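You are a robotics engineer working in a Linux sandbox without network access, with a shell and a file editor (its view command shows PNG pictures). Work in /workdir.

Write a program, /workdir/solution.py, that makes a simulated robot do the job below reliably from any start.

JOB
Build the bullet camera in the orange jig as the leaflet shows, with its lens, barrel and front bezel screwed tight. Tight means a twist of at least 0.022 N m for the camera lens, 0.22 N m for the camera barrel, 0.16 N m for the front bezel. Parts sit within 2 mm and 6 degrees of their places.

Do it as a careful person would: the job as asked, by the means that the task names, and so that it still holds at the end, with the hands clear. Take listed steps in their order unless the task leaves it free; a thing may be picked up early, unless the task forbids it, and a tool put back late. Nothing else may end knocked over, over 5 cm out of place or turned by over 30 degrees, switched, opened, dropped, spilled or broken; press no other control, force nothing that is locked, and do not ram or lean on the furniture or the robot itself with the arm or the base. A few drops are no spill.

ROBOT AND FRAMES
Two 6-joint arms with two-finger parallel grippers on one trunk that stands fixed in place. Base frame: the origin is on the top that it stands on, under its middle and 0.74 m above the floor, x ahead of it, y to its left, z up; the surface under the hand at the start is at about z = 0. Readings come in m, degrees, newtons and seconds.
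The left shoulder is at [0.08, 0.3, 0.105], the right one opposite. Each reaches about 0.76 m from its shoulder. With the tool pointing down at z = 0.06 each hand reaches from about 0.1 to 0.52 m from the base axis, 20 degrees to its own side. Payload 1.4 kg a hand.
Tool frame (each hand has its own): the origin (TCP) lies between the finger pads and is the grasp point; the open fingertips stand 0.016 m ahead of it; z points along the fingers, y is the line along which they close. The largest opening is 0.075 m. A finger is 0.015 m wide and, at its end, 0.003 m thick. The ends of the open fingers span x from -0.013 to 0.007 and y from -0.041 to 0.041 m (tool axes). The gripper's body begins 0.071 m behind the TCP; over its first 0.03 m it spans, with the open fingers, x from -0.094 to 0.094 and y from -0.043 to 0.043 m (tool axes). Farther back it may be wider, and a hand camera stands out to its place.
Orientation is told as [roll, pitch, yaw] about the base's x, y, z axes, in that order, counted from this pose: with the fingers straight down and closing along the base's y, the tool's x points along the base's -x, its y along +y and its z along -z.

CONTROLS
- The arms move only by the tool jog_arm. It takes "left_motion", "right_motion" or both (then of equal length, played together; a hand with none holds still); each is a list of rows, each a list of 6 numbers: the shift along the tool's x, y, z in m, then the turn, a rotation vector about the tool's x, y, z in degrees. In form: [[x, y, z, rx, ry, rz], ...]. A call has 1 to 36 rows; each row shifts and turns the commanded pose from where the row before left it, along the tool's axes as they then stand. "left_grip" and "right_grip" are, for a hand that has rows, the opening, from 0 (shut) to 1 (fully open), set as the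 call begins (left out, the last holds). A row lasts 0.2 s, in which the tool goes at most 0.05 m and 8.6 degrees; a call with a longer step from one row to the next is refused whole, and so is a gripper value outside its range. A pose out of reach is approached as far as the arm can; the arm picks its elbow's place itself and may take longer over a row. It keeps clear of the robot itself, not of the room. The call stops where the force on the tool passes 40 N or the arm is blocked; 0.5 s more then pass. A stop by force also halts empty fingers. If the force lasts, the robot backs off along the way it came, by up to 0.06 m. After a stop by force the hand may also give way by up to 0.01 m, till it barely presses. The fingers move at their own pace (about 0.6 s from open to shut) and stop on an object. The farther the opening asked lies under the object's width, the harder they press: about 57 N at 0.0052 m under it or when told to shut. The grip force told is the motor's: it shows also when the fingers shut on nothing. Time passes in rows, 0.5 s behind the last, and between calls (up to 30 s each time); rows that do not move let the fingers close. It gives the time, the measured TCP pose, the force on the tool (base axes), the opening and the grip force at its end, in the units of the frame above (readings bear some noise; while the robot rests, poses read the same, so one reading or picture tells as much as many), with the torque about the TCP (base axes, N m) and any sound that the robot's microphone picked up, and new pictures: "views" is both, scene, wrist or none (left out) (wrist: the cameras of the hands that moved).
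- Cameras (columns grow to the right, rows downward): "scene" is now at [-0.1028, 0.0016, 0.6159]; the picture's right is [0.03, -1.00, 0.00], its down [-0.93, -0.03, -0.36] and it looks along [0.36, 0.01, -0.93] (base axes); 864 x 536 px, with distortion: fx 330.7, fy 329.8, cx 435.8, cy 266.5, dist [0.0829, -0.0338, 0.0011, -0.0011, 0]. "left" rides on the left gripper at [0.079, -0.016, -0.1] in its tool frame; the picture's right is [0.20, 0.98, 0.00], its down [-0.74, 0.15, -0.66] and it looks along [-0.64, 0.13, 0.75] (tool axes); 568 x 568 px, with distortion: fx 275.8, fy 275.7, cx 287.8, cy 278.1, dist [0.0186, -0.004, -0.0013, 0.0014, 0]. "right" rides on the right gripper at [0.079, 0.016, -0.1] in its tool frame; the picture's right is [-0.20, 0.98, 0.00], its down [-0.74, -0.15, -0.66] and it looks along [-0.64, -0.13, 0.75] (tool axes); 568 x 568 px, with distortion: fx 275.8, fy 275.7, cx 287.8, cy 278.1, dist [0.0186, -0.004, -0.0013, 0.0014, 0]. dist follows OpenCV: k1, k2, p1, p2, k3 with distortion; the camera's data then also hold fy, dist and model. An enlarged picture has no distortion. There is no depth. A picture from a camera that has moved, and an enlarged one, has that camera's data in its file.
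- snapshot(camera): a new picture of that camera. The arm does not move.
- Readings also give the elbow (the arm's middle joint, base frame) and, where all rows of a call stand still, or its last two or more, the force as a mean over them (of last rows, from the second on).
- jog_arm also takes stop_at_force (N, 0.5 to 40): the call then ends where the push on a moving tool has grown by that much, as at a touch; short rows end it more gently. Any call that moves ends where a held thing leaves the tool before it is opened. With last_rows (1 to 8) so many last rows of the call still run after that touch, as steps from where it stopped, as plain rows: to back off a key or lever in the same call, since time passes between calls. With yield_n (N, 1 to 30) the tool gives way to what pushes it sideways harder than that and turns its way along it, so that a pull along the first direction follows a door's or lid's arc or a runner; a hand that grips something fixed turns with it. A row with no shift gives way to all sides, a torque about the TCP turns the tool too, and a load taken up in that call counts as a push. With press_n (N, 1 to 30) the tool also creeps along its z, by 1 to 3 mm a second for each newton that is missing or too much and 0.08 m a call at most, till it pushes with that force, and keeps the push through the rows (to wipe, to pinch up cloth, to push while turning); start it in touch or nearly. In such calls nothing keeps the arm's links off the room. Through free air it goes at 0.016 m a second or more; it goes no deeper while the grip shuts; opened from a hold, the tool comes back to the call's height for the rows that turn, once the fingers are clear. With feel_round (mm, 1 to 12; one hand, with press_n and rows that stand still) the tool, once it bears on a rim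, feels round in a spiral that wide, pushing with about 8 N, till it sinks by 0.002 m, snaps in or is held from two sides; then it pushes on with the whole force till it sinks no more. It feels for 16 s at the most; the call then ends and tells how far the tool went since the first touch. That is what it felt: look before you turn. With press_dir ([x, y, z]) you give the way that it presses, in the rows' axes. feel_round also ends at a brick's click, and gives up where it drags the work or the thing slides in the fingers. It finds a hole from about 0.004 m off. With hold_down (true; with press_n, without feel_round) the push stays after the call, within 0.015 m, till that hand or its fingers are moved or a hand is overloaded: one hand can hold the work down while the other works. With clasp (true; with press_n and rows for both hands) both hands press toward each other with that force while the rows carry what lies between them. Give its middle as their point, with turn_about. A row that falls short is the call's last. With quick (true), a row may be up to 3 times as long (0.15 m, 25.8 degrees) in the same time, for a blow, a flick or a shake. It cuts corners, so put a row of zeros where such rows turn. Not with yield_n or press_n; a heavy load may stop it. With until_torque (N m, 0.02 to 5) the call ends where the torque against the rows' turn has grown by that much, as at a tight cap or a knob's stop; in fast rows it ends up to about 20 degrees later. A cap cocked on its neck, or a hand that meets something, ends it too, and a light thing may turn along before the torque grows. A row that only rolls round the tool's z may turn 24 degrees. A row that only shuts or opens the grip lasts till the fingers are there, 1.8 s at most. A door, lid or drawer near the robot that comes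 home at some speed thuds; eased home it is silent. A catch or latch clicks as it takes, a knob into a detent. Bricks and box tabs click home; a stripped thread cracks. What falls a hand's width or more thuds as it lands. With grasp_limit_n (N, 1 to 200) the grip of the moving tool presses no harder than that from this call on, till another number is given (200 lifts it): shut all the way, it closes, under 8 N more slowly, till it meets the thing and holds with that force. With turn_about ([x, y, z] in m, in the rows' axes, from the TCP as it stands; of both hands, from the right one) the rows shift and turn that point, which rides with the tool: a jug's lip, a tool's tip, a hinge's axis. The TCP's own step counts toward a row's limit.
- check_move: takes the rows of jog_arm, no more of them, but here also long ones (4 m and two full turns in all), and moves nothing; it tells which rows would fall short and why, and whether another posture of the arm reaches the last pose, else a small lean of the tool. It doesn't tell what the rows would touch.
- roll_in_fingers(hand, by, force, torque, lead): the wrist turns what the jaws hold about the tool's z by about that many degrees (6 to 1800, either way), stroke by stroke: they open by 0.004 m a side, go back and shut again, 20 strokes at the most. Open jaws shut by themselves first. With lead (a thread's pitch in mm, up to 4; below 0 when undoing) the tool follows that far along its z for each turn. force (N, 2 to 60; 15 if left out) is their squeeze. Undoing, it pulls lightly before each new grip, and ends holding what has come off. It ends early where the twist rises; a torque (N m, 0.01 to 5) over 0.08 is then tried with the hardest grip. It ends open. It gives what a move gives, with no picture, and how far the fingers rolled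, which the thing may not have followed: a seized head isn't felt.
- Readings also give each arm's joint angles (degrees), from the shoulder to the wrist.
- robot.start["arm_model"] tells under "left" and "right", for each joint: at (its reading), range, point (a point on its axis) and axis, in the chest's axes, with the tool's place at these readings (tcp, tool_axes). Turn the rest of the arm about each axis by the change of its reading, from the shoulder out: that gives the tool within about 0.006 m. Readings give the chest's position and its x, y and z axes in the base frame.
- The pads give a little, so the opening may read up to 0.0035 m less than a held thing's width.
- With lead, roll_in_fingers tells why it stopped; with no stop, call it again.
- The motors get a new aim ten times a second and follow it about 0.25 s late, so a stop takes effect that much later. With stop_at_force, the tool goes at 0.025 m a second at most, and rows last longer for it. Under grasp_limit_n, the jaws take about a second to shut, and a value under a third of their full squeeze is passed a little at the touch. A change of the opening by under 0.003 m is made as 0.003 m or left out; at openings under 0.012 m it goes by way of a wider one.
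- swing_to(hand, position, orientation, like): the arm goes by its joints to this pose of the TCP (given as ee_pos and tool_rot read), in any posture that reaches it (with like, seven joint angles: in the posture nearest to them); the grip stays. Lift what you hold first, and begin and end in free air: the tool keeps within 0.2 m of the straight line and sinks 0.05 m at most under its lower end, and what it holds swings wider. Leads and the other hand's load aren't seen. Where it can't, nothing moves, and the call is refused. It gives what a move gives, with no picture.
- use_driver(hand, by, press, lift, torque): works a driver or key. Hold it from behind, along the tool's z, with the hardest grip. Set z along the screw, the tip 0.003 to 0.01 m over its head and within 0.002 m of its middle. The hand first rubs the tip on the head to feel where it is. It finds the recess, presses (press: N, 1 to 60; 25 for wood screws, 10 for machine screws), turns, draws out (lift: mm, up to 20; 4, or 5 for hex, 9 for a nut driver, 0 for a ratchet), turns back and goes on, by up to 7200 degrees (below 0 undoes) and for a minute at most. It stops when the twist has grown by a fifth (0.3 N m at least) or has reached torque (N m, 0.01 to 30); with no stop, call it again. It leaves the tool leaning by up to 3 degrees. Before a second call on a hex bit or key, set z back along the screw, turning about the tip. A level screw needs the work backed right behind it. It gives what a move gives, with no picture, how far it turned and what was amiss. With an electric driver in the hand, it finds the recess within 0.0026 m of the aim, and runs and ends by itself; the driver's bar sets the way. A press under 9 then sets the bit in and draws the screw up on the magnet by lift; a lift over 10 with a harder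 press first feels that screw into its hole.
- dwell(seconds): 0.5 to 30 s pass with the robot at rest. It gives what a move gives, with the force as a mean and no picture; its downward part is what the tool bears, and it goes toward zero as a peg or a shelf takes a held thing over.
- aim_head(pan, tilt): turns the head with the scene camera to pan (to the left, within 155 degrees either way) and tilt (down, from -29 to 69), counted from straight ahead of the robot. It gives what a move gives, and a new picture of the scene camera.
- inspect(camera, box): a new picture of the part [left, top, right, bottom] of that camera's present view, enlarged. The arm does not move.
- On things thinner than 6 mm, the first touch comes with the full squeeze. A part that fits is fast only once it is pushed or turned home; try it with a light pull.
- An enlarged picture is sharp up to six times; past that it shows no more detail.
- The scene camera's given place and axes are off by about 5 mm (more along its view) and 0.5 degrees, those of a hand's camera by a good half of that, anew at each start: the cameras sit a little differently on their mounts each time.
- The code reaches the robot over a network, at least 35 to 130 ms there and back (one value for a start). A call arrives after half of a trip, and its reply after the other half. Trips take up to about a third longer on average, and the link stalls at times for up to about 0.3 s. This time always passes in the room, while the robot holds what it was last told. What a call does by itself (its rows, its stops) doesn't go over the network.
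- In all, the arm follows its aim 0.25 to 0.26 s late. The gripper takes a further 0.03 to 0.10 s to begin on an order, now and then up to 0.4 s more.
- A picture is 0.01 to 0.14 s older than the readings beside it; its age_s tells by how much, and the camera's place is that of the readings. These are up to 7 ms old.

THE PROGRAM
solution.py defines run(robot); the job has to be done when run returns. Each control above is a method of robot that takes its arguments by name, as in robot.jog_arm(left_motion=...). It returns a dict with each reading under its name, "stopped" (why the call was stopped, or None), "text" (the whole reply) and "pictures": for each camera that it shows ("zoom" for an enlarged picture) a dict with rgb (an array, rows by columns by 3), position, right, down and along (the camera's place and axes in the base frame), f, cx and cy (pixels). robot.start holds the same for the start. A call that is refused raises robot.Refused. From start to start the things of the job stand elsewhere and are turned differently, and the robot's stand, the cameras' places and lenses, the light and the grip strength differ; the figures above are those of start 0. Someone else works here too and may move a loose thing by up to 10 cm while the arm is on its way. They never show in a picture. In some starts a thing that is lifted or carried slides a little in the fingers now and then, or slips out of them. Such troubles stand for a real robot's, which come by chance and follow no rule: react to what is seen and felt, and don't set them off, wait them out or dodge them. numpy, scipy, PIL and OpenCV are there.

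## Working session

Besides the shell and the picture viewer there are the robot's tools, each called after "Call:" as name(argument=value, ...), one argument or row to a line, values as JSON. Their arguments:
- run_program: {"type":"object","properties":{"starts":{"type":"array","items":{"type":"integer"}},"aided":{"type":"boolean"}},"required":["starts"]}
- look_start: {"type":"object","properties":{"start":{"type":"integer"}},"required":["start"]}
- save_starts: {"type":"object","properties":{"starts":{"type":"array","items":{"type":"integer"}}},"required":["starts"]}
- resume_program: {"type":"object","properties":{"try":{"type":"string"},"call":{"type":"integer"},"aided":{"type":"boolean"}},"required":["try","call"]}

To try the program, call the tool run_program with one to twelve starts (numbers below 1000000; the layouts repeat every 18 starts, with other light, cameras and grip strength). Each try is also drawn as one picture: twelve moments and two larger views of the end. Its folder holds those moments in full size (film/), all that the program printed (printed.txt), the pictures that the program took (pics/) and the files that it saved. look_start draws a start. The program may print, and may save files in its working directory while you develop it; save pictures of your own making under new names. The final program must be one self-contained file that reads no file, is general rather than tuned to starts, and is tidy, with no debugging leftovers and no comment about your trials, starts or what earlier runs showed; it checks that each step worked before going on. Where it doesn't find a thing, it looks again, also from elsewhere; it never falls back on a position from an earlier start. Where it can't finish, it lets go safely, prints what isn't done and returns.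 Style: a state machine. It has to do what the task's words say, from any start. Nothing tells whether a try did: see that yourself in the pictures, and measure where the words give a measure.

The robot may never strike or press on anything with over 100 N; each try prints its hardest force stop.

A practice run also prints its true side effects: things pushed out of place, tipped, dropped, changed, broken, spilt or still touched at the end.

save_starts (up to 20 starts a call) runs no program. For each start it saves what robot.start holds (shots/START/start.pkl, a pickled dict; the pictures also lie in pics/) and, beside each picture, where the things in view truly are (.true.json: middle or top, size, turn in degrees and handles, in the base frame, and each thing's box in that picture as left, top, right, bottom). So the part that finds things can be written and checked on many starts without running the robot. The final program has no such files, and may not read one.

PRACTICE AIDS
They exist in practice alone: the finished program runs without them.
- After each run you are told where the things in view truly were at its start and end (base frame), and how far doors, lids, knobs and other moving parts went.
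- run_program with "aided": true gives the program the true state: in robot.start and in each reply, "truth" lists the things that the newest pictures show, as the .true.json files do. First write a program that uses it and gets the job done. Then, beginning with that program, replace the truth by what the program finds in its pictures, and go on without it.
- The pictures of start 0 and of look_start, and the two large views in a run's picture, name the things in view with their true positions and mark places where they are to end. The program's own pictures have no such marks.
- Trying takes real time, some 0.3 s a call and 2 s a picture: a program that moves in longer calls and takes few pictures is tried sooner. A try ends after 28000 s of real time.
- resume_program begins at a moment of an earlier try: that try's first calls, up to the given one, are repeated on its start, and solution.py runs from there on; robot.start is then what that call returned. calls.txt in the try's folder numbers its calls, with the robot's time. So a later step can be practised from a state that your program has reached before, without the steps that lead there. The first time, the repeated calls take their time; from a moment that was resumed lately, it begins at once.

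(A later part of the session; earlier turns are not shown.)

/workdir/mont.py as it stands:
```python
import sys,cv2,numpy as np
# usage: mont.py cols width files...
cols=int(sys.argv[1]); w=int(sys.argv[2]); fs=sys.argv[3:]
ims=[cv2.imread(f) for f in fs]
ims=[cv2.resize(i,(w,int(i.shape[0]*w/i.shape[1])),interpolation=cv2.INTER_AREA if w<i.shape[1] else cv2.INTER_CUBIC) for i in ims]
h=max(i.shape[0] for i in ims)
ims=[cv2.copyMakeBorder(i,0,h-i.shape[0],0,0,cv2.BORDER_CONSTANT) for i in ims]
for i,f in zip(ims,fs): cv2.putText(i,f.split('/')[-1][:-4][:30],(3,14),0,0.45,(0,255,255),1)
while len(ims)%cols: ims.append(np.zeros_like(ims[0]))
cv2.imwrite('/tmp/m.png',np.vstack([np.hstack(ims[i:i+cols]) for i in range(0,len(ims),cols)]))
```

```bash
cd /workdir && ls -la . src dev && cat build.sh && cat src/a_geom.py src/c_arm.py
```

```text
.:
total 52
drwxr-xr-x  8 agent agent 4096 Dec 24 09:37 .
drwxr-xr-x 22 root  root  4096 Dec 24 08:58 ..
-rwxr-xr-x  1 agent agent  116 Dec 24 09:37 build.sh
drwxr-xr-x  3 agent agent 4096 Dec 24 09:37 dev
-rw-r--r--  1 agent agent  643 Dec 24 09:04 mont.py
drwxr-xr-x  2 agent agent 4096 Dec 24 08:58 pics
drwxr-xr-x 22 agent agent 4096 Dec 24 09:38 runs
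drwxr-xr-x 20 agent agent 4096 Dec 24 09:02 shots
-rw-r--r--  1 agent agent  611 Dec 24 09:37 solution.py
drwxr-xr-x  2 agent agent 4096 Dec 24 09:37 src
drwxr-xr-x  3 agent agent 4096 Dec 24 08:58 start0
-rw-r--r--  1 agent agent  792 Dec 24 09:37 t.py

dev:
total 516
drwxr-xr-x 3 agent agent   4096 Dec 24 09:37 .
drwxr-xr-x 8 agent agent   4096 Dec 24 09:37 ..
drwxr-xr-x 2 agent agent   4096 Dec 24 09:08 __pycache__
-rw-r--r-- 1 agent agent 465913 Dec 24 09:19 ba1.pkl
-rw-r--r-- 1 agent agent   2439 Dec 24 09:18 ba1.py
-rw-r--r-- 1 agent agent   2092 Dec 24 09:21 ba2.py
-rw-r--r-- 1 agent agent   2400 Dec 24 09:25 ba3.py
-rw-r--r-- 1 agent agent   5842 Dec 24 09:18 dims.py
-rw-r--r-- 1 agent agent   6056 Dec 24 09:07 lib0.py
-rw-r--r-- 1 agent agent   6401 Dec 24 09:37 main.py
-rw-r--r-- 1 agent agent   8516 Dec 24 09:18 vis0.py

src:
total 16
drwxr-xr-x 2 agent agent 4096 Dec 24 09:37 .
drwxr-xr-x 8 agent agent 4096 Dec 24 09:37 ..
-rw-r--r-- 1 agent agent 2825 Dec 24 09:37 a_geom.py
-rw-r--r-- 1 agent agent 3576 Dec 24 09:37 c_arm.py
#!/bin/bash
cd /workdir; cat src/*.py > dev/main.py; python3 -c "import sys; sys.path.insert(0,'dev'); import main"
"""Builds the bullet camera in the orange jig.

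The parts are found by fitting edge models to enlarged pictures. The same fits
calibrate the arms, whose readings are some degrees off. A state machine then
takes the parts in the leaflet's order: find, plan, pick, fit, screw, check.

Lengths are in mm and angles in radians; a pose is a 4 x 4 matrix.
"""
from dataclasses import dataclass, field

import cv2
import numpy as np
from scipy.spatial import ConvexHull
from scipy.spatial.transform import Rotation

DEG = np.pi / 180
X, Y, Z = np.eye(3)


class Setback(Exception):
    """A step did not work out; the state machine looks again and retries."""


# ---------------------------------------------------------------- poses

def shift(offset):
    """The pose (or stack of poses) of a pure translation."""
    offset = np.asarray(offset, float)
    pose = np.tile(np.eye(4), offset.shape[:-1] + (1, 1))
    pose[..., :3, 3] = offset
    return pose


def lift(height):
    return shift(np.multiply.outer(height, Z))


def turn(axis, angle=1.0):
    """The pose (or stack of poses) of a pure rotation by axis * angle."""
    vector = np.asarray(axis, float) * np.asarray(angle, float)[..., None]
    pose = np.tile(np.eye(4), vector.shape[:-1] + (1, 1))
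    matrix = Rotation.from_rotvec(vector.reshape(-1, 3)).as_matrix()
    pose[..., :3, :3] = matrix.reshape(vector.shape + (3,))
    return pose


def turned(pose, axis, angle=1.0):
    """The pose turned about an outer axis through its own origin."""
    origin = pose[..., :3, 3]
    return shift(origin) @ turn(axis, angle) @ shift(-origin) @ pose


def inv(pose):
    return np.linalg.inv(pose)


def apply(pose, points):
    return points @ np.swapaxes(pose[..., :3, :3], -1, -2) + pose[..., None, :3, 3]


def from_twist(twist):
    return shift(twist[..., :3]) @ turn(twist[..., 3:])


def to_twist(pose):
    return np.concatenate([pose[..., :3, 3], Rotation.from_matrix(pose[..., :3, :3]).as_rotvec()], -1)


def adjoint(pose):
    """Maps a small twist in the pose's own axes to the outer axes."""
    rotation = pose[:3, :3]
    result = np.zeros((6, 6))
    result[:3, :3] = result[3:, 3:] = rotation
    result[:3, 3:] = np.cross(pose[:3, 3], rotation.T).T
    return result


def between(start, end, count):
    """Poses along the straight way from start (left out) to end."""
    share = np.arange(1, count + 1)[:, None] / count
    return start @ from_twist(share * to_twist(inv(start) @ end))


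def norm(vector):
    return np.linalg.norm(vector, axis=-1)


def unit(vector):
    return vector / (norm(vector)[..., None] + 1e-12)


def wrap(angle):
    return (angle + np.pi) % (2 * np.pi) - np.pi


def yaw_of(pose):
    return np.arctan2(pose[..., 1, 0], pose[..., 0, 0])


def tilt_of(pose):
    return np.arccos(np.clip(pose[..., 2, 2], -1, 1))


# ---------------------------------------------------------------- arms

class Kinematics:
    """One arm's geometry, as read from its motors and as calibrated.

    Its six angles have the same sense in both arms: the tool's rotation is
    Rz(q0) Ry(q1 + q2 + q3) Rx(q4) Rz(q5).
    """
    SHOULDER = np.array([20.0, 0, 105])
    UPPER_ARM = np.array([0, 0, 264.0])
    FOREARM = np.array([-60.0, 0, 245])
    WRIST = np.array([0, 0, 74.0])
    HAND = np.array([44, 0, 166.3])
    HAND_MASS_AT = np.array([-37.0, 0, -110, 1])
    AXES = np.array([Z, Y, Y, Y, X, Z])
    LIMITS = np.array([[-145, -88, 8, -88, -80, -118], [145, 118, 175, 88, 80, 118]]) * DEG

    def __init__(self, foot):
        self.foot = foot
        self.offset = np.zeros(6)
        self.sag = np.zeros(6)
        self.stand = np.eye(4)

    def frames(self, joints):
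        """The frames of the six joints and of the tool, as read."""
        links = [self.foot, self.SHOULDER, self.UPPER_ARM, self.FOREARM, self.WRIST, np.zeros(3)]
        steps = shift(links) @ turn(self.AXES, joints)
        frames = [steps[..., 0, :, :]]
        for index in range(1, 6):
            frames.append(frames[-1] @ steps[..., index, :, :])
        return np.stack(frames + [frames[-1] @ shift(self.HAND)], -3)

    def read_pose(self, joints):
        return self.frames(joints)[..., 6, :, :]

    def read_joints(self, pose):
        """The inverse of read_pose; NaN where the arm is too short."""
        wrist = pose[..., :3, 3] - pose[..., :3, :3] @ self.HAND - self.foot
        swing = np.arctan2(wrist[..., 1], wrist[..., 0])
        hand = turn(Z, -swing) @ pose
        pitch = np.arctan2(hand[..., 0, 2], hand[..., 2, 2]) % (2 * np.pi)
        out = norm(wrist[..., :2]) - self.SHOULDER[0] - self.WRIST[2] * np.sin(pitch)
        up = wrist[..., 2] - self.SHOULDER[2] - self.WRIST[2] * np.cos(pitch)
        upper, fore = norm(self.UPPER_ARM), norm(self.FOREARM)
        with np.errstate(invalid="ignore"):
            bend = np.arccos((out ** 2 + up ** 2 - upper ** 2 - fore ** 2) / (2 * upper * fore))
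        shoulder = np.arctan2(out, up) - np.arctan2(fore * np.sin(bend), upper + fore * np.cos(bend))
        elbow = bend - np.arctan2(self.FOREARM[0], self.FOREARM[2])
        return np.stack([swing, shoulder, elbow, pitch - shoulder - elbow,
                         -np.arcsin(np.clip(hand[..., 1, 2], -1, 1)),
                         np.arctan2(hand[..., 1, 0], hand[..., 1, 1])], -1)

    def screws(self, joints):
        """Each joint's twist in the base frame, and the lever of the hand's weight about it."""
        frames = self.stand @ self.frames(joints)
        axes = np.einsum("...jab,jb->...ja", frames[..., :6, :3, :3], self.AXES)
        points = frames[..., :6, :3, 3]
        mass = (frames[..., 6:, :3, :] @ self.HAND_MASS_AT)
        return np.concatenate([np.cross(points, axes), axes], -1), np.cross(mass - points, axes)[..., 2]

    def true_pose(self, joints):
        joints = joints + self.offset
        return self.stand @ self.read_pose(joints + self.sag * self.screws(joints)[1])

    def joints_for(self, pose):
        """The inverse of true_pose."""
        sagged = self.read_joints(inv(self.stand) @ pose)
        return sagged - self.sag * self.screws(np.nan_to_num(sagged))[1] - self.offset

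    def slack(self, pose):
        """How far the joint nearest to its end is from it; below zero if out of reach."""
        joints = self.joints_for(pose)
        return np.nan_to_num(np.minimum(joints - self.LIMITS[0], self.LIMITS[1] - joints).min(-1), nan=-1)
```

```bash
cd /workdir && cat dev/lib0.py dev/vis0.py && cat solution.py
```

```text
import numpy as np, time, pickle, cv2
from scipy.spatial.transform import Rotation as Rot
np.set_printoptions(precision=4,suppress=True,linewidth=200)
R0=np.diag([-1.,1,-1])
def rpy2R(rpy): return Rot.from_euler('xyz',rpy,degrees=True).as_matrix()@R0
def R2rpy(R): return Rot.from_matrix(R@R0).as_euler('xyz',degrees=True)
def rv(v): return Rot.from_rotvec(v).as_matrix()
def logR(R): return Rot.from_matrix(R).as_rotvec()
def proj(pic,P):
    P=np.atleast_2d(P)-pic['position']
    x=P@pic['right']/(P@pic['along']); y=P@pic['down']/(P@pic['along'])
    if 'dist' in pic:
        k1,k2,p1,p2,k3=pic['dist']; r2=x*x+y*y; q=1+k1*r2+k2*r2*r2
        x,y=x*q+2*p1*x*y+p2*(r2+2*x*x), y*q+p1*(r2+2*y*y)+2*p2*x*y
    return np.c_[pic['cx']+pic['f']*x,pic['cy']+pic.get('fy',pic['f'])*y]
class Bot:
    def __init__(s,robot):
        s.r=robot; s.last=robot.start; s.log=[]
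        s.cmd={h:s.pose(h) for h in('left','right')}
    def pose(s,h): return np.array(s.last[h+'_ee_pos']),rpy2R(s.last[h+'_tool_rot'])
    def call(s,name,**k):
        t=time.time()
        r=getattr(s.r,name)(**k)
        if 'left_ee_pos' in r: s.last=r
        s.log.append((name,k,{a:(b if a!='pictures' else {c:{e:f for e,f in d.items() if e!='rgb'} for c,d in b.items()}) for a,b in r.items()},time.time()-t))
        return r
    def move(s,h,p,R,step=0.03,astep=8,grip=None,hold=0,**k):
        p0,Ra=s.cmd[h]; p=np.array(p,float)
        w=logR(Ra.T@R); n=int(max(1,np.ceil(np.linalg.norm(p-p0)/step),np.ceil(np.degrees(np.linalg.norm(w))/astep)))
        rows=[list((Ra@rv(w*i/n)).T@(p-p0)/n)+list(np.degrees(w)/n) for i in range(n)]+[[0]*6]*hold
        if grip is not None: k[h+'_grip']=grip
        for i in range(0,len(rows),36):
            r=s.call('jog_arm',**{h+'_motion':[[float(x) for x in q] for q in rows[i:i+36]]},**k)
        s.cmd[h]=(p,R)
        q,Q=s.pose(h)
        print(h,'cmd',p,R2rpy(R).round(1),'err mm',((q-p)*1000).round(1),'deg',np.degrees(logR(Q@R.T)).round(1),'F',r[h+'_ft_force'],'w',r[h+'_width'],r['stopped'],'t',r['t'],'%.1f'%s.log[-1][3])
        return r
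    def save(s): pickle.dump(s.log,open('log.pkl','wb'))
    def zoom(s,h,P,size=95,pic=None):
        if pic is None:
            p,R=s.pose(h); g=1 if h=='right' else -1
            pic=dict(position=p+R@[0.079,0.016*g,-0.1],right=R@[-.2*g,.98,0],down=R@[-.74,-.15*g,-.66],along=R@[-.64,-.13*g,.75],f=275.8,cx=287.8,cy=278.1)
        u,v=proj(pic,P)[0]
        return s.call('inspect',camera=h,box=[int(u-size/2),int(v-size/2),int(u+size/2),int(v+size/2)])

def chain(h):
    g=1 if h=='right' else -1
    P=np.array([[.06,-.3,-.0409],[.08,-.3,0],[.08,-.3,.264],[.02,-.3,.509],[-.0195,-.3,.583],[.02,-.2647,.583]])*[1,g,1]+[0,0,.105]
    A=np.array([[0,0,g],[0,1,0],[0,1,0],[0,1,0],[g,0,0],[0,1,0.]])
    if h=='right': A[5]=[0,1,0]
    return P,A,np.array([.064,-.1337*g,.688]),np.array([[1,0,0],[0,0,-g],[0,g,0.]]).T
LIM=np.radians([[-148,173],[-88,118],[2,175],[-88,88],[2,178],[-118,118]])
class Kin:
    def __init__(s,start,h):
        m=start['arm_model'][h];k=[0,1,3,4,5,6];c=np.array([0,0,.105])
        s.P=np.array(m['point'])[k]+c;s.A=np.array(m['axis'])[k];s.A/=np.linalg.norm(s.A,axis=1)[:,None];s.q0=np.radians(m['at'])[k]
        s.t=np.array(m['tcp'])+c;s.R=Rot.from_matrix(np.array(m['tool_axes']).T).as_matrix()
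    def fk(s,q,jac=False):
        R=np.eye(3);t=np.zeros(3);ax=[];pt=[]
        for j in range(6):
            ax.append(R@s.A[j]);pt.append(R@s.P[j]+t)
            Q=rv(s.A[j]*(q[j]-s.q0[j]));t=t+R@(s.P[j]-Q@s.P[j]);R=R@Q
        p=R@s.t+t
        if jac:
            ax=np.array(ax);return p,R@s.R,np.vstack([np.cross(ax,p-np.array(pt)).T,ax.T]),ax,np.array(pt)
        return p,R@s.R
    def ik(s,p,R,q=None):
        q=s.q0.copy() if q is None else q.copy()
        for i in range(60):
            a,B,J,_,_=s.fk(q,True);e=np.r_[p-a,logR(R@B.T)]
            if np.abs(e).max()<1e-6: return q
            d=np.linalg.solve(J.T@J+1e-6*np.eye(6),J.T@e);q+=d*min(1,.4/np.abs(d).max())
        return None
def qof(r,h): return np.radians(r[h+'_joint angles'])[[0,1,3,4,5,6]]
class Bot2(Bot):
    def __init__(s,robot):
        super().__init__(robot); s.K={h:Kin(robot.start,h) for h in('left','right')}
        s.qc={h:s.K[h].q0.copy() for h in s.K}; s.f=open('log.txt','w')
    def p(s,*a): print(*a,file=s.f,flush=True)
    def sync(s,h,p,rpy):
        r=s.call('swing_to',hand=h,position=list(p),orientation=list(rpy))
        s.qc[h]=s.K[h].ik(np.array(p),rpy2R(rpy)); s.p('sync',np.degrees(s.q(h)-s.qc[h]).round(2),r['t'])
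    def q(s,h): return s.K[h].ik(*s.pose(h),qof(s.last,h))
    def ok(s,q,m=1): return q is not None and (q>LIM[:,0]+np.radians(m)).all() and (q<LIM[:,1]-np.radians(m)).all()
    def moveq(s,h,q,step=0.03,astep=7,grip=None,hold=0,n=1,**k):
        K=s.K[h];q0=s.qc[h]
        while True:
            T=[K.fk(q0+(q-q0)*i/n) for i in range(n+1)]
            rows=np.array([np.r_[a[1].T@(b[0]-a[0]),np.degrees(logR(a[1].T@b[1]))] for a,b in zip(T,T[1:])])
            if np.linalg.norm(rows[:,:3],axis=1).max()<step and np.linalg.norm(rows[:,3:],axis=1).max()<astep: break
            n+=1
        rows=rows.tolist()+[[0]*6]*hold
        if grip is not None: k[h+'_grip']=grip
        for i in range(0,len(rows),36):
            r=s.call('jog_arm',**{h+'_motion':rows[i:i+36]},**k)
        s.qc[h]=q.copy(); s.log[-1][2]['qc']={a:b.copy() for a,b in s.qc.items()}
        ex=[l for l in r['text'].split('\n') if not l.startswith(('left_','right_','chest','head','t:')) and 'allow' not in l]
        s.p(h[0],'dq',np.degrees(q-q0).round(1),'err',np.degrees(s.q(h)-q).round(2),'F',r[h+'_ft_force'],r[h+'_wrist_torque'],'w',r[h+'_width'],r['stopped'] or '','t',r['t'],ex or '')
        return r
    def go(s,h,p,R,**k):
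        q=s.K[h].ik(np.array(p,float),R)
        if not s.ok(q): s.p('unreachable',p,R2rpy(R)); return None
        return s.moveq(h,q,**k)
    def pic(s,h,box):
        r=s.call('inspect',camera=h,box=box); s.log[-1][2]['last']={k:v for k,v in s.last.items() if k not in('pictures','truth')}
        return r
import numpy as np, cv2, json, pickle, glob
from scipy.spatial.transform import Rotation as Rot
np.set_printoptions(precision=2,suppress=True,linewidth=200)
def rv(v): return cv2.Rodrigues(np.asarray(v,float))[0]
def logR(R): return Rot.from_matrix(R).as_rotvec()
def pose(p=(0,0,0),R=None):
    T=np.eye(4);T[:3,3]=p
    if R is not None:T[:3,:3]=R
    return T
def inv(T): return pose(-T[:3,:3].T@T[:3,3],T[:3,:3].T)
def app(T,P): return P@T[:3,:3].T+T[:3,3]
def rz(d): return rv([0,0,np.radians(d)])
class View:
    def __init__(s,rgb,f,cx,cy,T):
        s.rgb=rgb;s.f=f;s.c=np.array([cx,cy]);s.T=T
        s.im=cv2.GaussianBlur(rgb.astype(np.float32),(0,0),1.0)
    def proj(s,Pc): return Pc[...,:2]/Pc[...,2:]*s.f+s.c
def load(path):
    d=json.load(open(path[:-4]+'.json'));rgb=cv2.imread(path)[...,::-1].copy()
    if 'dist' in d:
        rgb=cv2.undistort(rgb,np.array([[d['f'],0,d['cx']],[0,d['fy'],d['cy']],[0,0,1]]),np.array(d['dist']),None,np.array([[d['f'],0,d['cx']],[0,d['f'],d['cy']],[0,0,1]]))
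    v=View(rgb,d['f'],d['cx'],d['cy'],pose(np.array(d['position'])*1e3,Rot.from_matrix(np.array([d['right'],d['down'],d['along']]).T).as_matrix()));v.name=path
    return v
class Model:
    def __init__(s): s.P=[];s.D=[];s.tubes=[];s.boxes=[];s.sides=[]
    def circle(s,r,z,at=(0,0),n=48):
        a=np.arange(n)*2*np.pi/n
        s.P.append(np.c_[at[0]+r*np.cos(a),at[1]+r*np.sin(a),z+0*a]);s.D.append(np.c_[-np.sin(a),np.cos(a),0*a]);return s
    def line(s,a,b,n=10):
        a=np.array(a,float);b=np.array(b,float);t=np.linspace(.1,.9,n)[:,None]
        s.P.append(a+t*(b-a));s.D.append((b-a)/np.linalg.norm(b-a)+0*t);return s
    def rect(s,hx,hy,z,at=(0,0),n=10):
        c=[(at[0]+i*hx,at[1]+j*hy,z) for i,j in((1,1),(-1,1),(-1,-1),(1,-1))]
        for k in range(4): s.line(c[k],c[k-1],n)
        return s
    def tube(s,r,z0,z1,ri=0,at=(0,0),n=48,ns=6,top=True,bot=True):
        for z,on in((z0,bot),(z1,top)):
            if on:
                s.circle(r,z,at,n)
                if ri: s.circle(ri,z,at,n)
        s.tubes.append((*at,r,ri,z0,z1))
        if ns: s.sides.append((*at,r,z0,z1,ns))
        return s
    def box(s,hx,hy,z0,z1,at=(0,0),n=10,top=True,bot=True):
        if bot:s.rect(hx,hy,z0,at,n)
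        if top:s.rect(hx,hy,z1,at,n)
        s.boxes.append(([at[0]-hx,at[1]-hy,z0],[at[0]+hx,at[1]+hy,z1]));return s
    def edges(s,eye):
        P=list(s.P);D=list(s.D)
        for x,y,r,z0,z1,n in s.sides:
            d=eye[:2]-(x,y);a=np.arctan2(d[1],d[0]);b=np.arccos(min(1,r/np.hypot(*d)))
            for t in(a+b,a-b):
                z=z0+(z1-z0)*np.linspace(.1,.9,n)
                P.append(np.c_[x+r*np.cos(t)+0*z,y+r*np.sin(t)+0*z,z]);D.append(np.c_[0*z,0*z,1+0*z])
        return np.vstack(P),np.vstack(D)
    def hidden(s,P,eye,e=.12):
        d=eye-P;d=np.where(abs(d)<1e-9,1e-9,d);h=np.zeros(len(P),bool);a=d[:,0]**2+d[:,1]**2
        for x,y,r,ri,z0,z1 in s.tubes:
            o=P[:,:2]-(x,y);b=(o*d[:,:2]).sum(1);c=(o*o).sum(1)
            ta,tb=(z0+e-P[:,2])/d[:,2],(z1-e-P[:,2])/d[:,2]
            w=np.sqrt(np.maximum(b*b-a*(c-(r-e)**2),0))
            lo=np.maximum(np.maximum(np.minimum(ta,tb),0),(-b-w)/a);hi=np.minimum(np.maximum(ta,tb),(-b+w)/a)
            far=np.maximum(a*lo*lo+2*b*lo+c,a*hi*hi+2*b*hi+c)
            h|=(hi>lo)&((far>(ri+e)**2)|(ri==0))
        for lo,hi in s.boxes:
            ta,tb=(np.add(lo,e)-P)/d,(np.add(hi,-e)-P)/d
            h|=np.maximum(ta,tb).min(1)>np.maximum(np.minimum(ta,tb).max(1),0)
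        return h
def outline(v,M,Tco,mask=None):
    eye=inv(Tco)[:3,3];P,D=M.edges(eye);ok=~M.hidden(P,eye)
    Pc=app(Tco,P);uv=v.proj(Pc);t=v.proj(app(Tco,P+.1*D))-uv;n=np.c_[t[:,1],-t[:,0]];n/=np.linalg.norm(n,axis=1)[:,None]+1e-12
    ok&=Pc[:,2]>20
    return np.flatnonzero(ok),P[ok],uv[ok],n[ok]
def inside(v,uv,m=3):
    H,W=v.im.shape[:2];return (uv[:,0]>m)&(uv[:,1]>m)&(uv[:,0]<W-m-1)&(uv[:,1]<H-m-1)
def orient(v,k):
    if not hasattr(v,'o'): v.o={}
    if k not in v.o:
        im=cv2.resize(v.im,None,fx=1/k,fy=1/k,interpolation=cv2.INTER_AREA) if k>1 else v.im
        im=np.log(im+25)
        gx=cv2.Sobel(im,-1,1,0)/8;gy=cv2.Sobel(im,-1,0,1)/8
        a,b,c=[cv2.GaussianBlur(q.sum(2),(0,0),.6) for q in(gx*gx,gx*gy,gy*gy)];m=a+c+.04**2
        v.o[k]=((a-c)/m,2*b/m)
    return v.o[k]
def slide(v,uv,n,reach,k):
    C,S=orient(v,k);R=int(reach/k)+1;H,W=C.shape
    p=np.rint((uv+.5)/k-.5).astype(int);pad=2*R+1
    C=np.pad(C,pad);S=np.pad(S,pad);acc=np.zeros((2*R+1,2*R+1),np.float32)
    for (x,y),(a,b) in zip(p,n):
        if -R<=x<W+R and -R<=y<H+R:
            sl=(slice(y+pad-R,y+pad+R+1),slice(x+pad-R,x+pad+R+1));acc+=C[sl]*np.float32(a*a-b*b)+S[sl]*np.float32(2*a*b)
    y,x=np.unravel_index(acc.argmax(),acc.shape)
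    return np.array([x-R,y-R])*k,acc.max()/len(p)
def search(v,uv,n,w):
    W=int(w*2+2);o=np.arange(-W-1,W+2,dtype=np.float32);t=np.c_[-n[:,1],n[:,0]]
    prof=0
    for k in(-2,0,2):
        q=((uv+k*t)[:,None]+o[None,:,None]*n[:,None]).astype(np.float32)
        prof=prof+cv2.remap(v.im,q[...,0],q[...,1],cv2.INTER_LINEAR,borderMode=cv2.BORDER_REPLICATE)
    g=np.linalg.norm(prof[:,2:]-prof[:,:-2],axis=2)/6
    c=g[:,1:-1];l=g[:,:-2];r=g[:,2:];pk=(c>l)&(c>=r)
    d=o[2:-2]+np.clip(.5*(l-r)/np.minimum(l+r-2*c,-1e-9),-.5,.5)
    c=c/(prof[:,2:-2].mean(2)+25);pk&=c>.012
    st=c*c/(c*c+.035**2)
    sc=pk*st*c**.3*np.exp(-.5*(d/w)**2);j=sc.argmax(1);i=np.arange(len(j))
    return d[i,j],(st*pk)[i,j]
def fit(v,M,Tco,prior=None,ws=(6,4,3,2,1.5,1.5)):
    """twist in object frame"""
    T0=Tco.copy();prior=np.diag(1/np.array([20,20,20,.1,.1,.1])**2) if prior is None else prior
    for w in ws:
        idx,P,uv,n=outline(v,M,Tco);tot=len(idx);k=inside(v,uv);idx,P,uv,n=idx[k],P[k],uv[k],n[k]
        if len(P)<12: return None
        d,st=search(v,uv,n,w);goal=uv+d[:,None]*n
        for it in range(3):
            Pc=app(Tco,P);e=((goal-v.proj(Pc))*n).sum(1)
            g=np.c_[n,-(n*Pc[:,:2]).sum(1)/Pc[:,2]]*v.f/Pc[:,2:]@Tco[:3,:3];J=np.c_[g,np.cross(P,g)]
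            wt=st/(1+(e/(w*.5))**2)**2/.5**2
            H=J.T@(J*wt[:,None]);D=inv(Tco)@T0;x0=np.r_[D[:3,3],logR(D[:3,:3])]
            x=np.linalg.solve(H+prior,J.T@(wt*e)+prior@x0);Tco=Tco@pose(x[:3],rv(x[3:]))
    good=(abs(e)<1.2)*np.minimum(1,st*2)
    return dict(T=Tco,H=H,score=good.mean(),seen=len(P)/tot,idx=idx,goal=goal,n=n,wt=wt,e=e,good=good)
def locate(v,M,Two,reach_mm=25,size=40,prior=None):
    best=None
    for dz in(0,-5,5):
        Tco=inv(v.T)@Two;Tco[:3,3]*=1+dz/Tco[2,3];z=Tco[2,3]
        if z<30:return None
        _,P,uv,n=outline(v,M,Tco)
        if len(P)<12:return None
        k=max(1,int(round(size*v.f/z/45)))
        sh,sc=slide(v,uv,n,reach_mm*v.f/z,k)
        a=Tco[:3,3]/np.linalg.norm(Tco[:3,3]);b=Tco[:3,3]+np.r_[sh*z/v.f,0];b/=np.linalg.norm(b)
        Tco=pose(R=rv(np.cross(a,b)))@Tco
        r=fit(v,M,Tco,prior,ws=(max(k,2),max(k*.7,2),max(k*.5,2),2,1.5,1.5))
        if r and(best is None or r['score']>best['score']):best=r;r['coarse']=sc
        if best and best['score']>.8:break
    return best
def draw(v,items,scale=1,crop=False):
    im=cv2.resize((255*(v.rgb[...,::-1]/255)**.7).astype(np.uint8),None,fx=scale,fy=scale,interpolation=cv2.INTER_CUBIC)
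    for M,Tco in items:
        _,P,uv,n=outline(v,M,Tco);d,st=search(v,uv,n,1.5)
        for p,g in zip(uv,(abs(d)<1.2)&(st>.2)): cv2.circle(im,tuple(int(x) for x in((p+.5)*scale-.5)*16),16,(0,255,0) if g else(0,0,255),-1,cv2.LINE_AA,4)
    if crop:
        c=(uv.min(0)+uv.max(0))/2*scale;s=int((uv.max(0)-uv.min(0)).max()*scale*1.25);im=cv2.getRectSubPix(im,(s,s),tuple(c))
    return im
def montage(ims,cols,w,out='/tmp/m.png',labels=None):
    ims=[cv2.resize(i,(w,int(i.shape[0]*w/i.shape[1])),interpolation=cv2.INTER_AREA if w<i.shape[1] else cv2.INTER_CUBIC) for i in ims];h=max(i.shape[0] for i in ims)
    ims=[cv2.copyMakeBorder(i,0,h-i.shape[0],0,0,cv2.BORDER_CONSTANT) for i in ims]
    for i,l in zip(ims,labels or []): cv2.putText(i,l,(3,14),0,0.45,(0,255,255),1)
    while len(ims)%cols: ims.append(np.zeros_like(ims[0]))
    cv2.imwrite(out,np.vstack([np.hstack(ims[i:i+cols]) for i in range(0,len(ims),cols)]))

def tw(x): return pose(x[:3],rv(x[3:6]))
def lg(T): return np.r_[T[:3,3],logR(T[:3,:3])]
def whiten(r,zc=0):
    eye=inv(r['T'])[:3,3];C=4*np.linalg.inv(r['H']+np.diag([1e-4]*3+[1e-2]*3))
    C[:3,:3]+=np.outer(eye,eye)*.006**2+np.eye(3)*(.1**2+(eye@eye)*3e-4**2)
    A=np.eye(6)[:,3:].copy();A[0,1]=-zc;A[1,0]=zc;C+=A@A.T*.006**2
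    return np.linalg.cholesky(np.linalg.inv(C)).T
import sys; sys.path.insert(0,'/workdir/dev')
from lib0 import *
def run(robot):
    b=Bot2(robot)
    for h,g in(('left',1),('right',-1)):
        b.go(h,[.25,.2*g,.12],rpy2R([0,0,-70*g]),grip=.6,hold=2);b.pic(h,[170,190,410,430])
        b.go(h,[.12,.54*g,.15],rpy2R([0,0,75*g]))
    pic=b.call('aim_head',pan=0,tilt=58)['pictures']['scene']
    for x in(.12,.42):
        for y in(-.36,0,.33):
            u,v=proj(pic,np.array([x,y,0]))[0];w=432*pic['f']/1150;hh=w*538/864
            b.call('inspect',camera='scene',box=[int(max(0,u-w)),int(max(0,v-hh)),int(min(864,u+w)),int(min(536,v+hh))])
    b.save()
```

```bash
cd /workdir && cat dev/dims.py && ls runs runs/010_start0 runs/010_start0/pics && cat shots/0/*scene*.true.json | head -c 3500; ls shots/0 shots/0/pics
```

```text
import sys; sys.path.insert(0,'/workdir/dev')
from vis0 import *
from scipy.optimize import least_squares
from types import SimpleNamespace as NS
def m_cap(p):
    M=Model().tube(p.r,p.z1,p.z2).tube(p.rt,p.z2,p.z3).box(p.fx,p.fy,0,p.z1,top=False)
    for s in(-1,1): M.tube(p.rc,p.z3,p.z4,at=(s*p.d,0),n=16,ns=2).tube(p.rr,p.z4,68,at=(s*p.d,0),ns=14,top=False,bot=False)
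    return M
def m_ring(p): return Model().tube(p.r,0,p.h,p.ri,n=64,ns=0)
def m_power(p):
    M=Model().tube(p.r,0,p.h,n=64,ns=0).box(p.bx,p.by,p.h,p.bz,at=(0,p.b0),n=6).box(p.cx,p.cy,p.h,p.cz,at=(0,p.c0),n=6).rect(p.ex,p.ey,p.cz,(0,p.c0),4)
    for s in(-1,1): M.circle(p.rh,p.h,(s*p.d,0),20)
    return M
def m_sensor(p):
    M=Model().tube(p.r,0,p.h,n=64,ns=0).tube(p.ro,p.h,p.z,p.ri,n=32)
    for s in(-1,1): M.circle(p.rh,p.h,(s*p.d,0),20).box(p.cx,p.cx,p.h,p.cz,(0,s*p.c0),4)
    return M
def m_diode(p):
    M=Model().tube(p.r,0,p.h,p.ri,n=48,ns=2)
    for s in(-1,1):
        M.circle(p.rh,p.h,(s*p.d,0),20)
        for k in range(6):
            a=np.radians(90*s+(k-2.5)*p.da);M.tube(p.rl,p.h,p.zl,at=(p.dl*np.cos(a),p.dl*np.sin(a)),n=8,ns=1,top=False)
    return M
def m_tube(p): return Model().tube(p.r,0,p.h,p.ri,n=32)
def m_lens(p): return Model().tube(p.r,p.z2,p.h,n=32).tube(p.r1,p.z1,p.z2,n=32).tube(p.r0,0,p.z1,n=32,ns=3).circle(p.rg,p.h,n=32)
def m_barrel(p): return Model().tube(p.r,0,p.z1).tube(p.rn,p.z1,p.h,ns=2).circle(p.ri,p.h).circle(p.r,p.b0).circle(p.r,p.b1)
def m_bezel(p): return Model().tube(p.r,0,p.h).circle(p.ri,p.h,n=96)
def m_jig(p):
    M=Model().box(p.px,p.py,0,p.pz,n=16).box(p.bx,p.by,p.pz,p.bz,n=16).rect(p.ix,p.iy,p.bz,n=6)
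    for i in(-1,1):
        for j in(-1,1): M.circle(p.rs,p.pz,(i*p.sx,j*p.sy),12).line((i*p.bx,j*p.by,p.pz),(i*p.bx,j*p.by,p.bz),3)
    return M
SPEC={'tail cap':(m_cap,dict(r=29,z1=10,z2=20,rt=25,z3=32,fx=18,fy=13,rc=3.8,z4=36,d=18,rr=2),['r']),
'sealing ring':(m_ring,dict(r=29,h=4,ri=25.5),['r']),
'power board':(m_power,dict(r=23,h=1.6,bx=7,by=8,bz=10,b0=-1,cx=6.5,cy=3.5,cz=11,c0=12,ex=5,ey=1.6,rh=2.6,d=18),['r']),
'sensor board':(m_sensor,dict(r=23,h=1.6,ro=9,z=14,ri=6.3,rh=2.6,d=18,cx=3.5,cz=2.6,c0=16),['r']),
'diode ring':(m_diode,dict(r=23,h=6,ri=10,rh=2.6,d=18,da=25,rl=2.7,zl=10,dl=18),['r']),
'lens hood':(m_tube,dict(r=12.5,h=17,ri=9.3),['r']),
'brass spacer':(m_tube,dict(r=5,h=12,ri=2.6),['r']),
'nylon spacer':(m_tube,dict(r=5,h=14,ri=2.6),['r']),
'camera lens':(m_lens,dict(r=8.5,h=30,z2=17,r1=7.5,z1=7,r0=6,rg=6),['r','h']),
'camera barrel':(m_barrel,dict(r=29,h=65,z1=58,rn=26.5,ri=25,b0=47,b1=49.5),['r']),
'front bezel':(m_bezel,dict(r=30,h=14,ri=21.5),['h']),
'jig':(m_jig,dict(px=55,py=40,pz=6,bx=30,by=25,bz=16,ix=20,iy=15,rs=3.3,sx=46,sy=31),['px'])}
for n,d in {'tail cap':{'z1': 10, 'z2': 19.3, 'rt': 24, 'z3': 31.7, 'fx': 16.64, 'fy': 12.57, 'rc': 4, 'z4': 35.7, 'd': 17, 'rr': 2},'sealing ring':dict(h=3.5,ri=25.3),
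'power board':{'h': 1.6, 'bx': 7, 'by': 7.6, 'bz': 10.3, 'b0': -0.6, 'cx': 7, 'cy': 2.9, 'cz': 10.7, 'c0': 12, 'ex': 5.5, 'ey': 1.25, 'rh': 2.5, 'd': 17},
'sensor board':{'h': 1.6, 'ro': 9.47, 'z': 13.4, 'ri': 6.35, 'rh': 2.52, 'd': 17.02, 'cx': 3.53, 'cz': 2.4, 'c0': 16},
'diode ring':{'h': 6.0, 'ri': 9.73, 'rh': 2.48, 'd': 17, 'da': 24, 'rl': 2.6, 'zl': 10.0, 'dl': 18},'lens hood':dict(h=16.5,ri=9.2),'nylon spacer':dict(h=13.8,ri=2.54),'brass spacer':dict(h=11.8,ri=2.54),
'camera lens':{'z2': 16, 'r1': 7.1, 'z1': 7,'rg': 6.5},'camera barrel':{'h': 64.73, 'z1': 57.89, 'rn': 26.07, 'ri': 24.59, 'b0': 45.74, 'b1': 48.7},'front bezel':dict(r=30,ri=22.2,h=13.6),
'jig':{'py': 40.06, 'pz': 6, 'bx': 30.28, 'by': 24.09, 'bz': 18, 'ix': 19.14, 'iy': 14.89, 'rs': 3.71, 'sx': 46.54, 'sy': 31.22}}.items(): SPEC[n][1].update(d)
def model(n): return SPEC[n][0](NS(**SPEC[n][1]))
def fitdims(name,views,Ts,ws=(8,6,4,3,2,1.5,1.5),fixed=None):
    f,p,fx=SPEC[name];fixed=fixed or fx;keys=[k for k in p if k not in fixed];Ts=list(Ts);p0=dict(p)
    for w in ws:
        M=f(NS(**p));C=[]
        for v,T in zip(views,Ts):
            idx,P,uv,n=outline(v,M,T);k=inside(v,uv);ww=max(1.5,w*v.f/T[2,3]/10);d,st=search(v,uv[k],n[k],ww);C.append((idx[k],uv[k]+d[:,None]*n[k],n[k],np.sqrt(st)/ww*2))
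        def res(x):
            M=f(NS(**{**p,**dict(zip(keys,x))}));out=[(x[:len(keys)]-[p0[k] for k in keys])*.3]
            for i,(v,T,(idx,g,n,st)) in enumerate(zip(views,Ts,C)):
                y=x[len(keys)+6*i:][:6];T=T@pose(y[:3],rv(y[3:]/30));P,_=M.edges(inv(T)[:3,3]);out+=[((g-v.proj(app(T,P[idx])))*n).sum(1)*st,y*.1]
            return np.concatenate(out)
        x=least_squares(res,np.r_[[p[k] for k in keys],np.zeros(6*len(views))],loss='cauchy',max_nfev=8).x
        p.update({k:round(float(a),2) for k,a in zip(keys,x)})
        for i in range(len(Ts)): y=x[len(keys)+6*i:][:6];Ts[i]=Ts[i]@pose(y[:3],rv(y[3:]/30))
    return Ts
def truthT(t): return pose([t['centre'][0]*1e3,t['centre'][1]*1e3,t['foot_top_z'][0]*1e3],rz(t['yaw']))
if __name__=='__main__':
    TR=json.load(open('shots/10/pics/000_scene.true.json'))['things'][:13]+[dict(name='jig',centre=[.27,.075],foot_top_z=[0],yaw=-90,size=[.06])]
    f5=sorted(glob.glob('runs/005_start10/pics/*zoom.png'));f4=sorted(glob.glob('runs/004_start10/pics/*zoom.png'))
    use={0:[f4[0],f5[17]],1:[f4[7],f5[22]],2:[f4[9],f5[23]],3:[f4[5],f5[19]],4:[f4[8],f5[21]],5:[f4[10],f5[24]],7:[f4[3]],10:[f4[2]],11:[f4[1],f5[18]],12:[f4[6],f5[20]],13:[f4[4],f5[25]]}
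    ims=[]
    for i,fs in use.items():
        t=TR[i];n=t['name'];views=[load(f) for f in [f5[i]]+fs]
        for rep in range(2):
            R=[locate(v,model(n),truthT(t),size=t['size'][0]*1e3) for v in views]
            Ts=fitdims(n,views,[r['T'] for r in R])
        print(n,[round(float(r['score']),2) for r in R],SPEC[n][1])
        ims+=[draw(v,[(model(n),T)],crop=True) for v,T in zip(views[1:],Ts[1:])]
    montage(ims,5,320)
runs:
002_start0
003_start10
004_start10
005_start10
006_start10
007_start10
008_start10
009_start10
010_start0
010_start1
010_start10
010_start11
010_start2
010_start3
010_start4
010_start5
010_start6
010_start7
010_start8
010_start9

runs/010_start0:
calls.txt
film
film.png
log.pkl
log.txt
pics
printed.txt
solution.py

runs/010_start0/pics:
000_left.json
000_left.png
000_right.json
000_right.png
000_scene.json
000_scene.png
002_zoom.json
002_zoom.png
006_zoom.json
006_zoom.png
009_scene.json
009_scene.png
010_zoom.json
010_zoom.png
011_zoom.json
011_zoom.png
012_zoom.json
012_zoom.png
013_zoom.json
013_zoom.png
014_zoom.json
014_zoom.png
015_zoom.json
015_zoom.png
shots/0:
pics
start.pkl

shots/0/pics:
000_left.json
000_left.png
000_left.true.json
000_right.json
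000_right.png
000_right.true.json
000_scene.json
000_scene.png
000_scene.true.jsoncat: 'shots/0/*scene*.true.json': No such file or directory
```

```bash
cd /workdir && rm -f /tmp/m.png; python3 mont.py 3 640 $(ls runs/010_start1/pics/*zoom*.png | tail -6 | tac)
```

```text
(no output)
```

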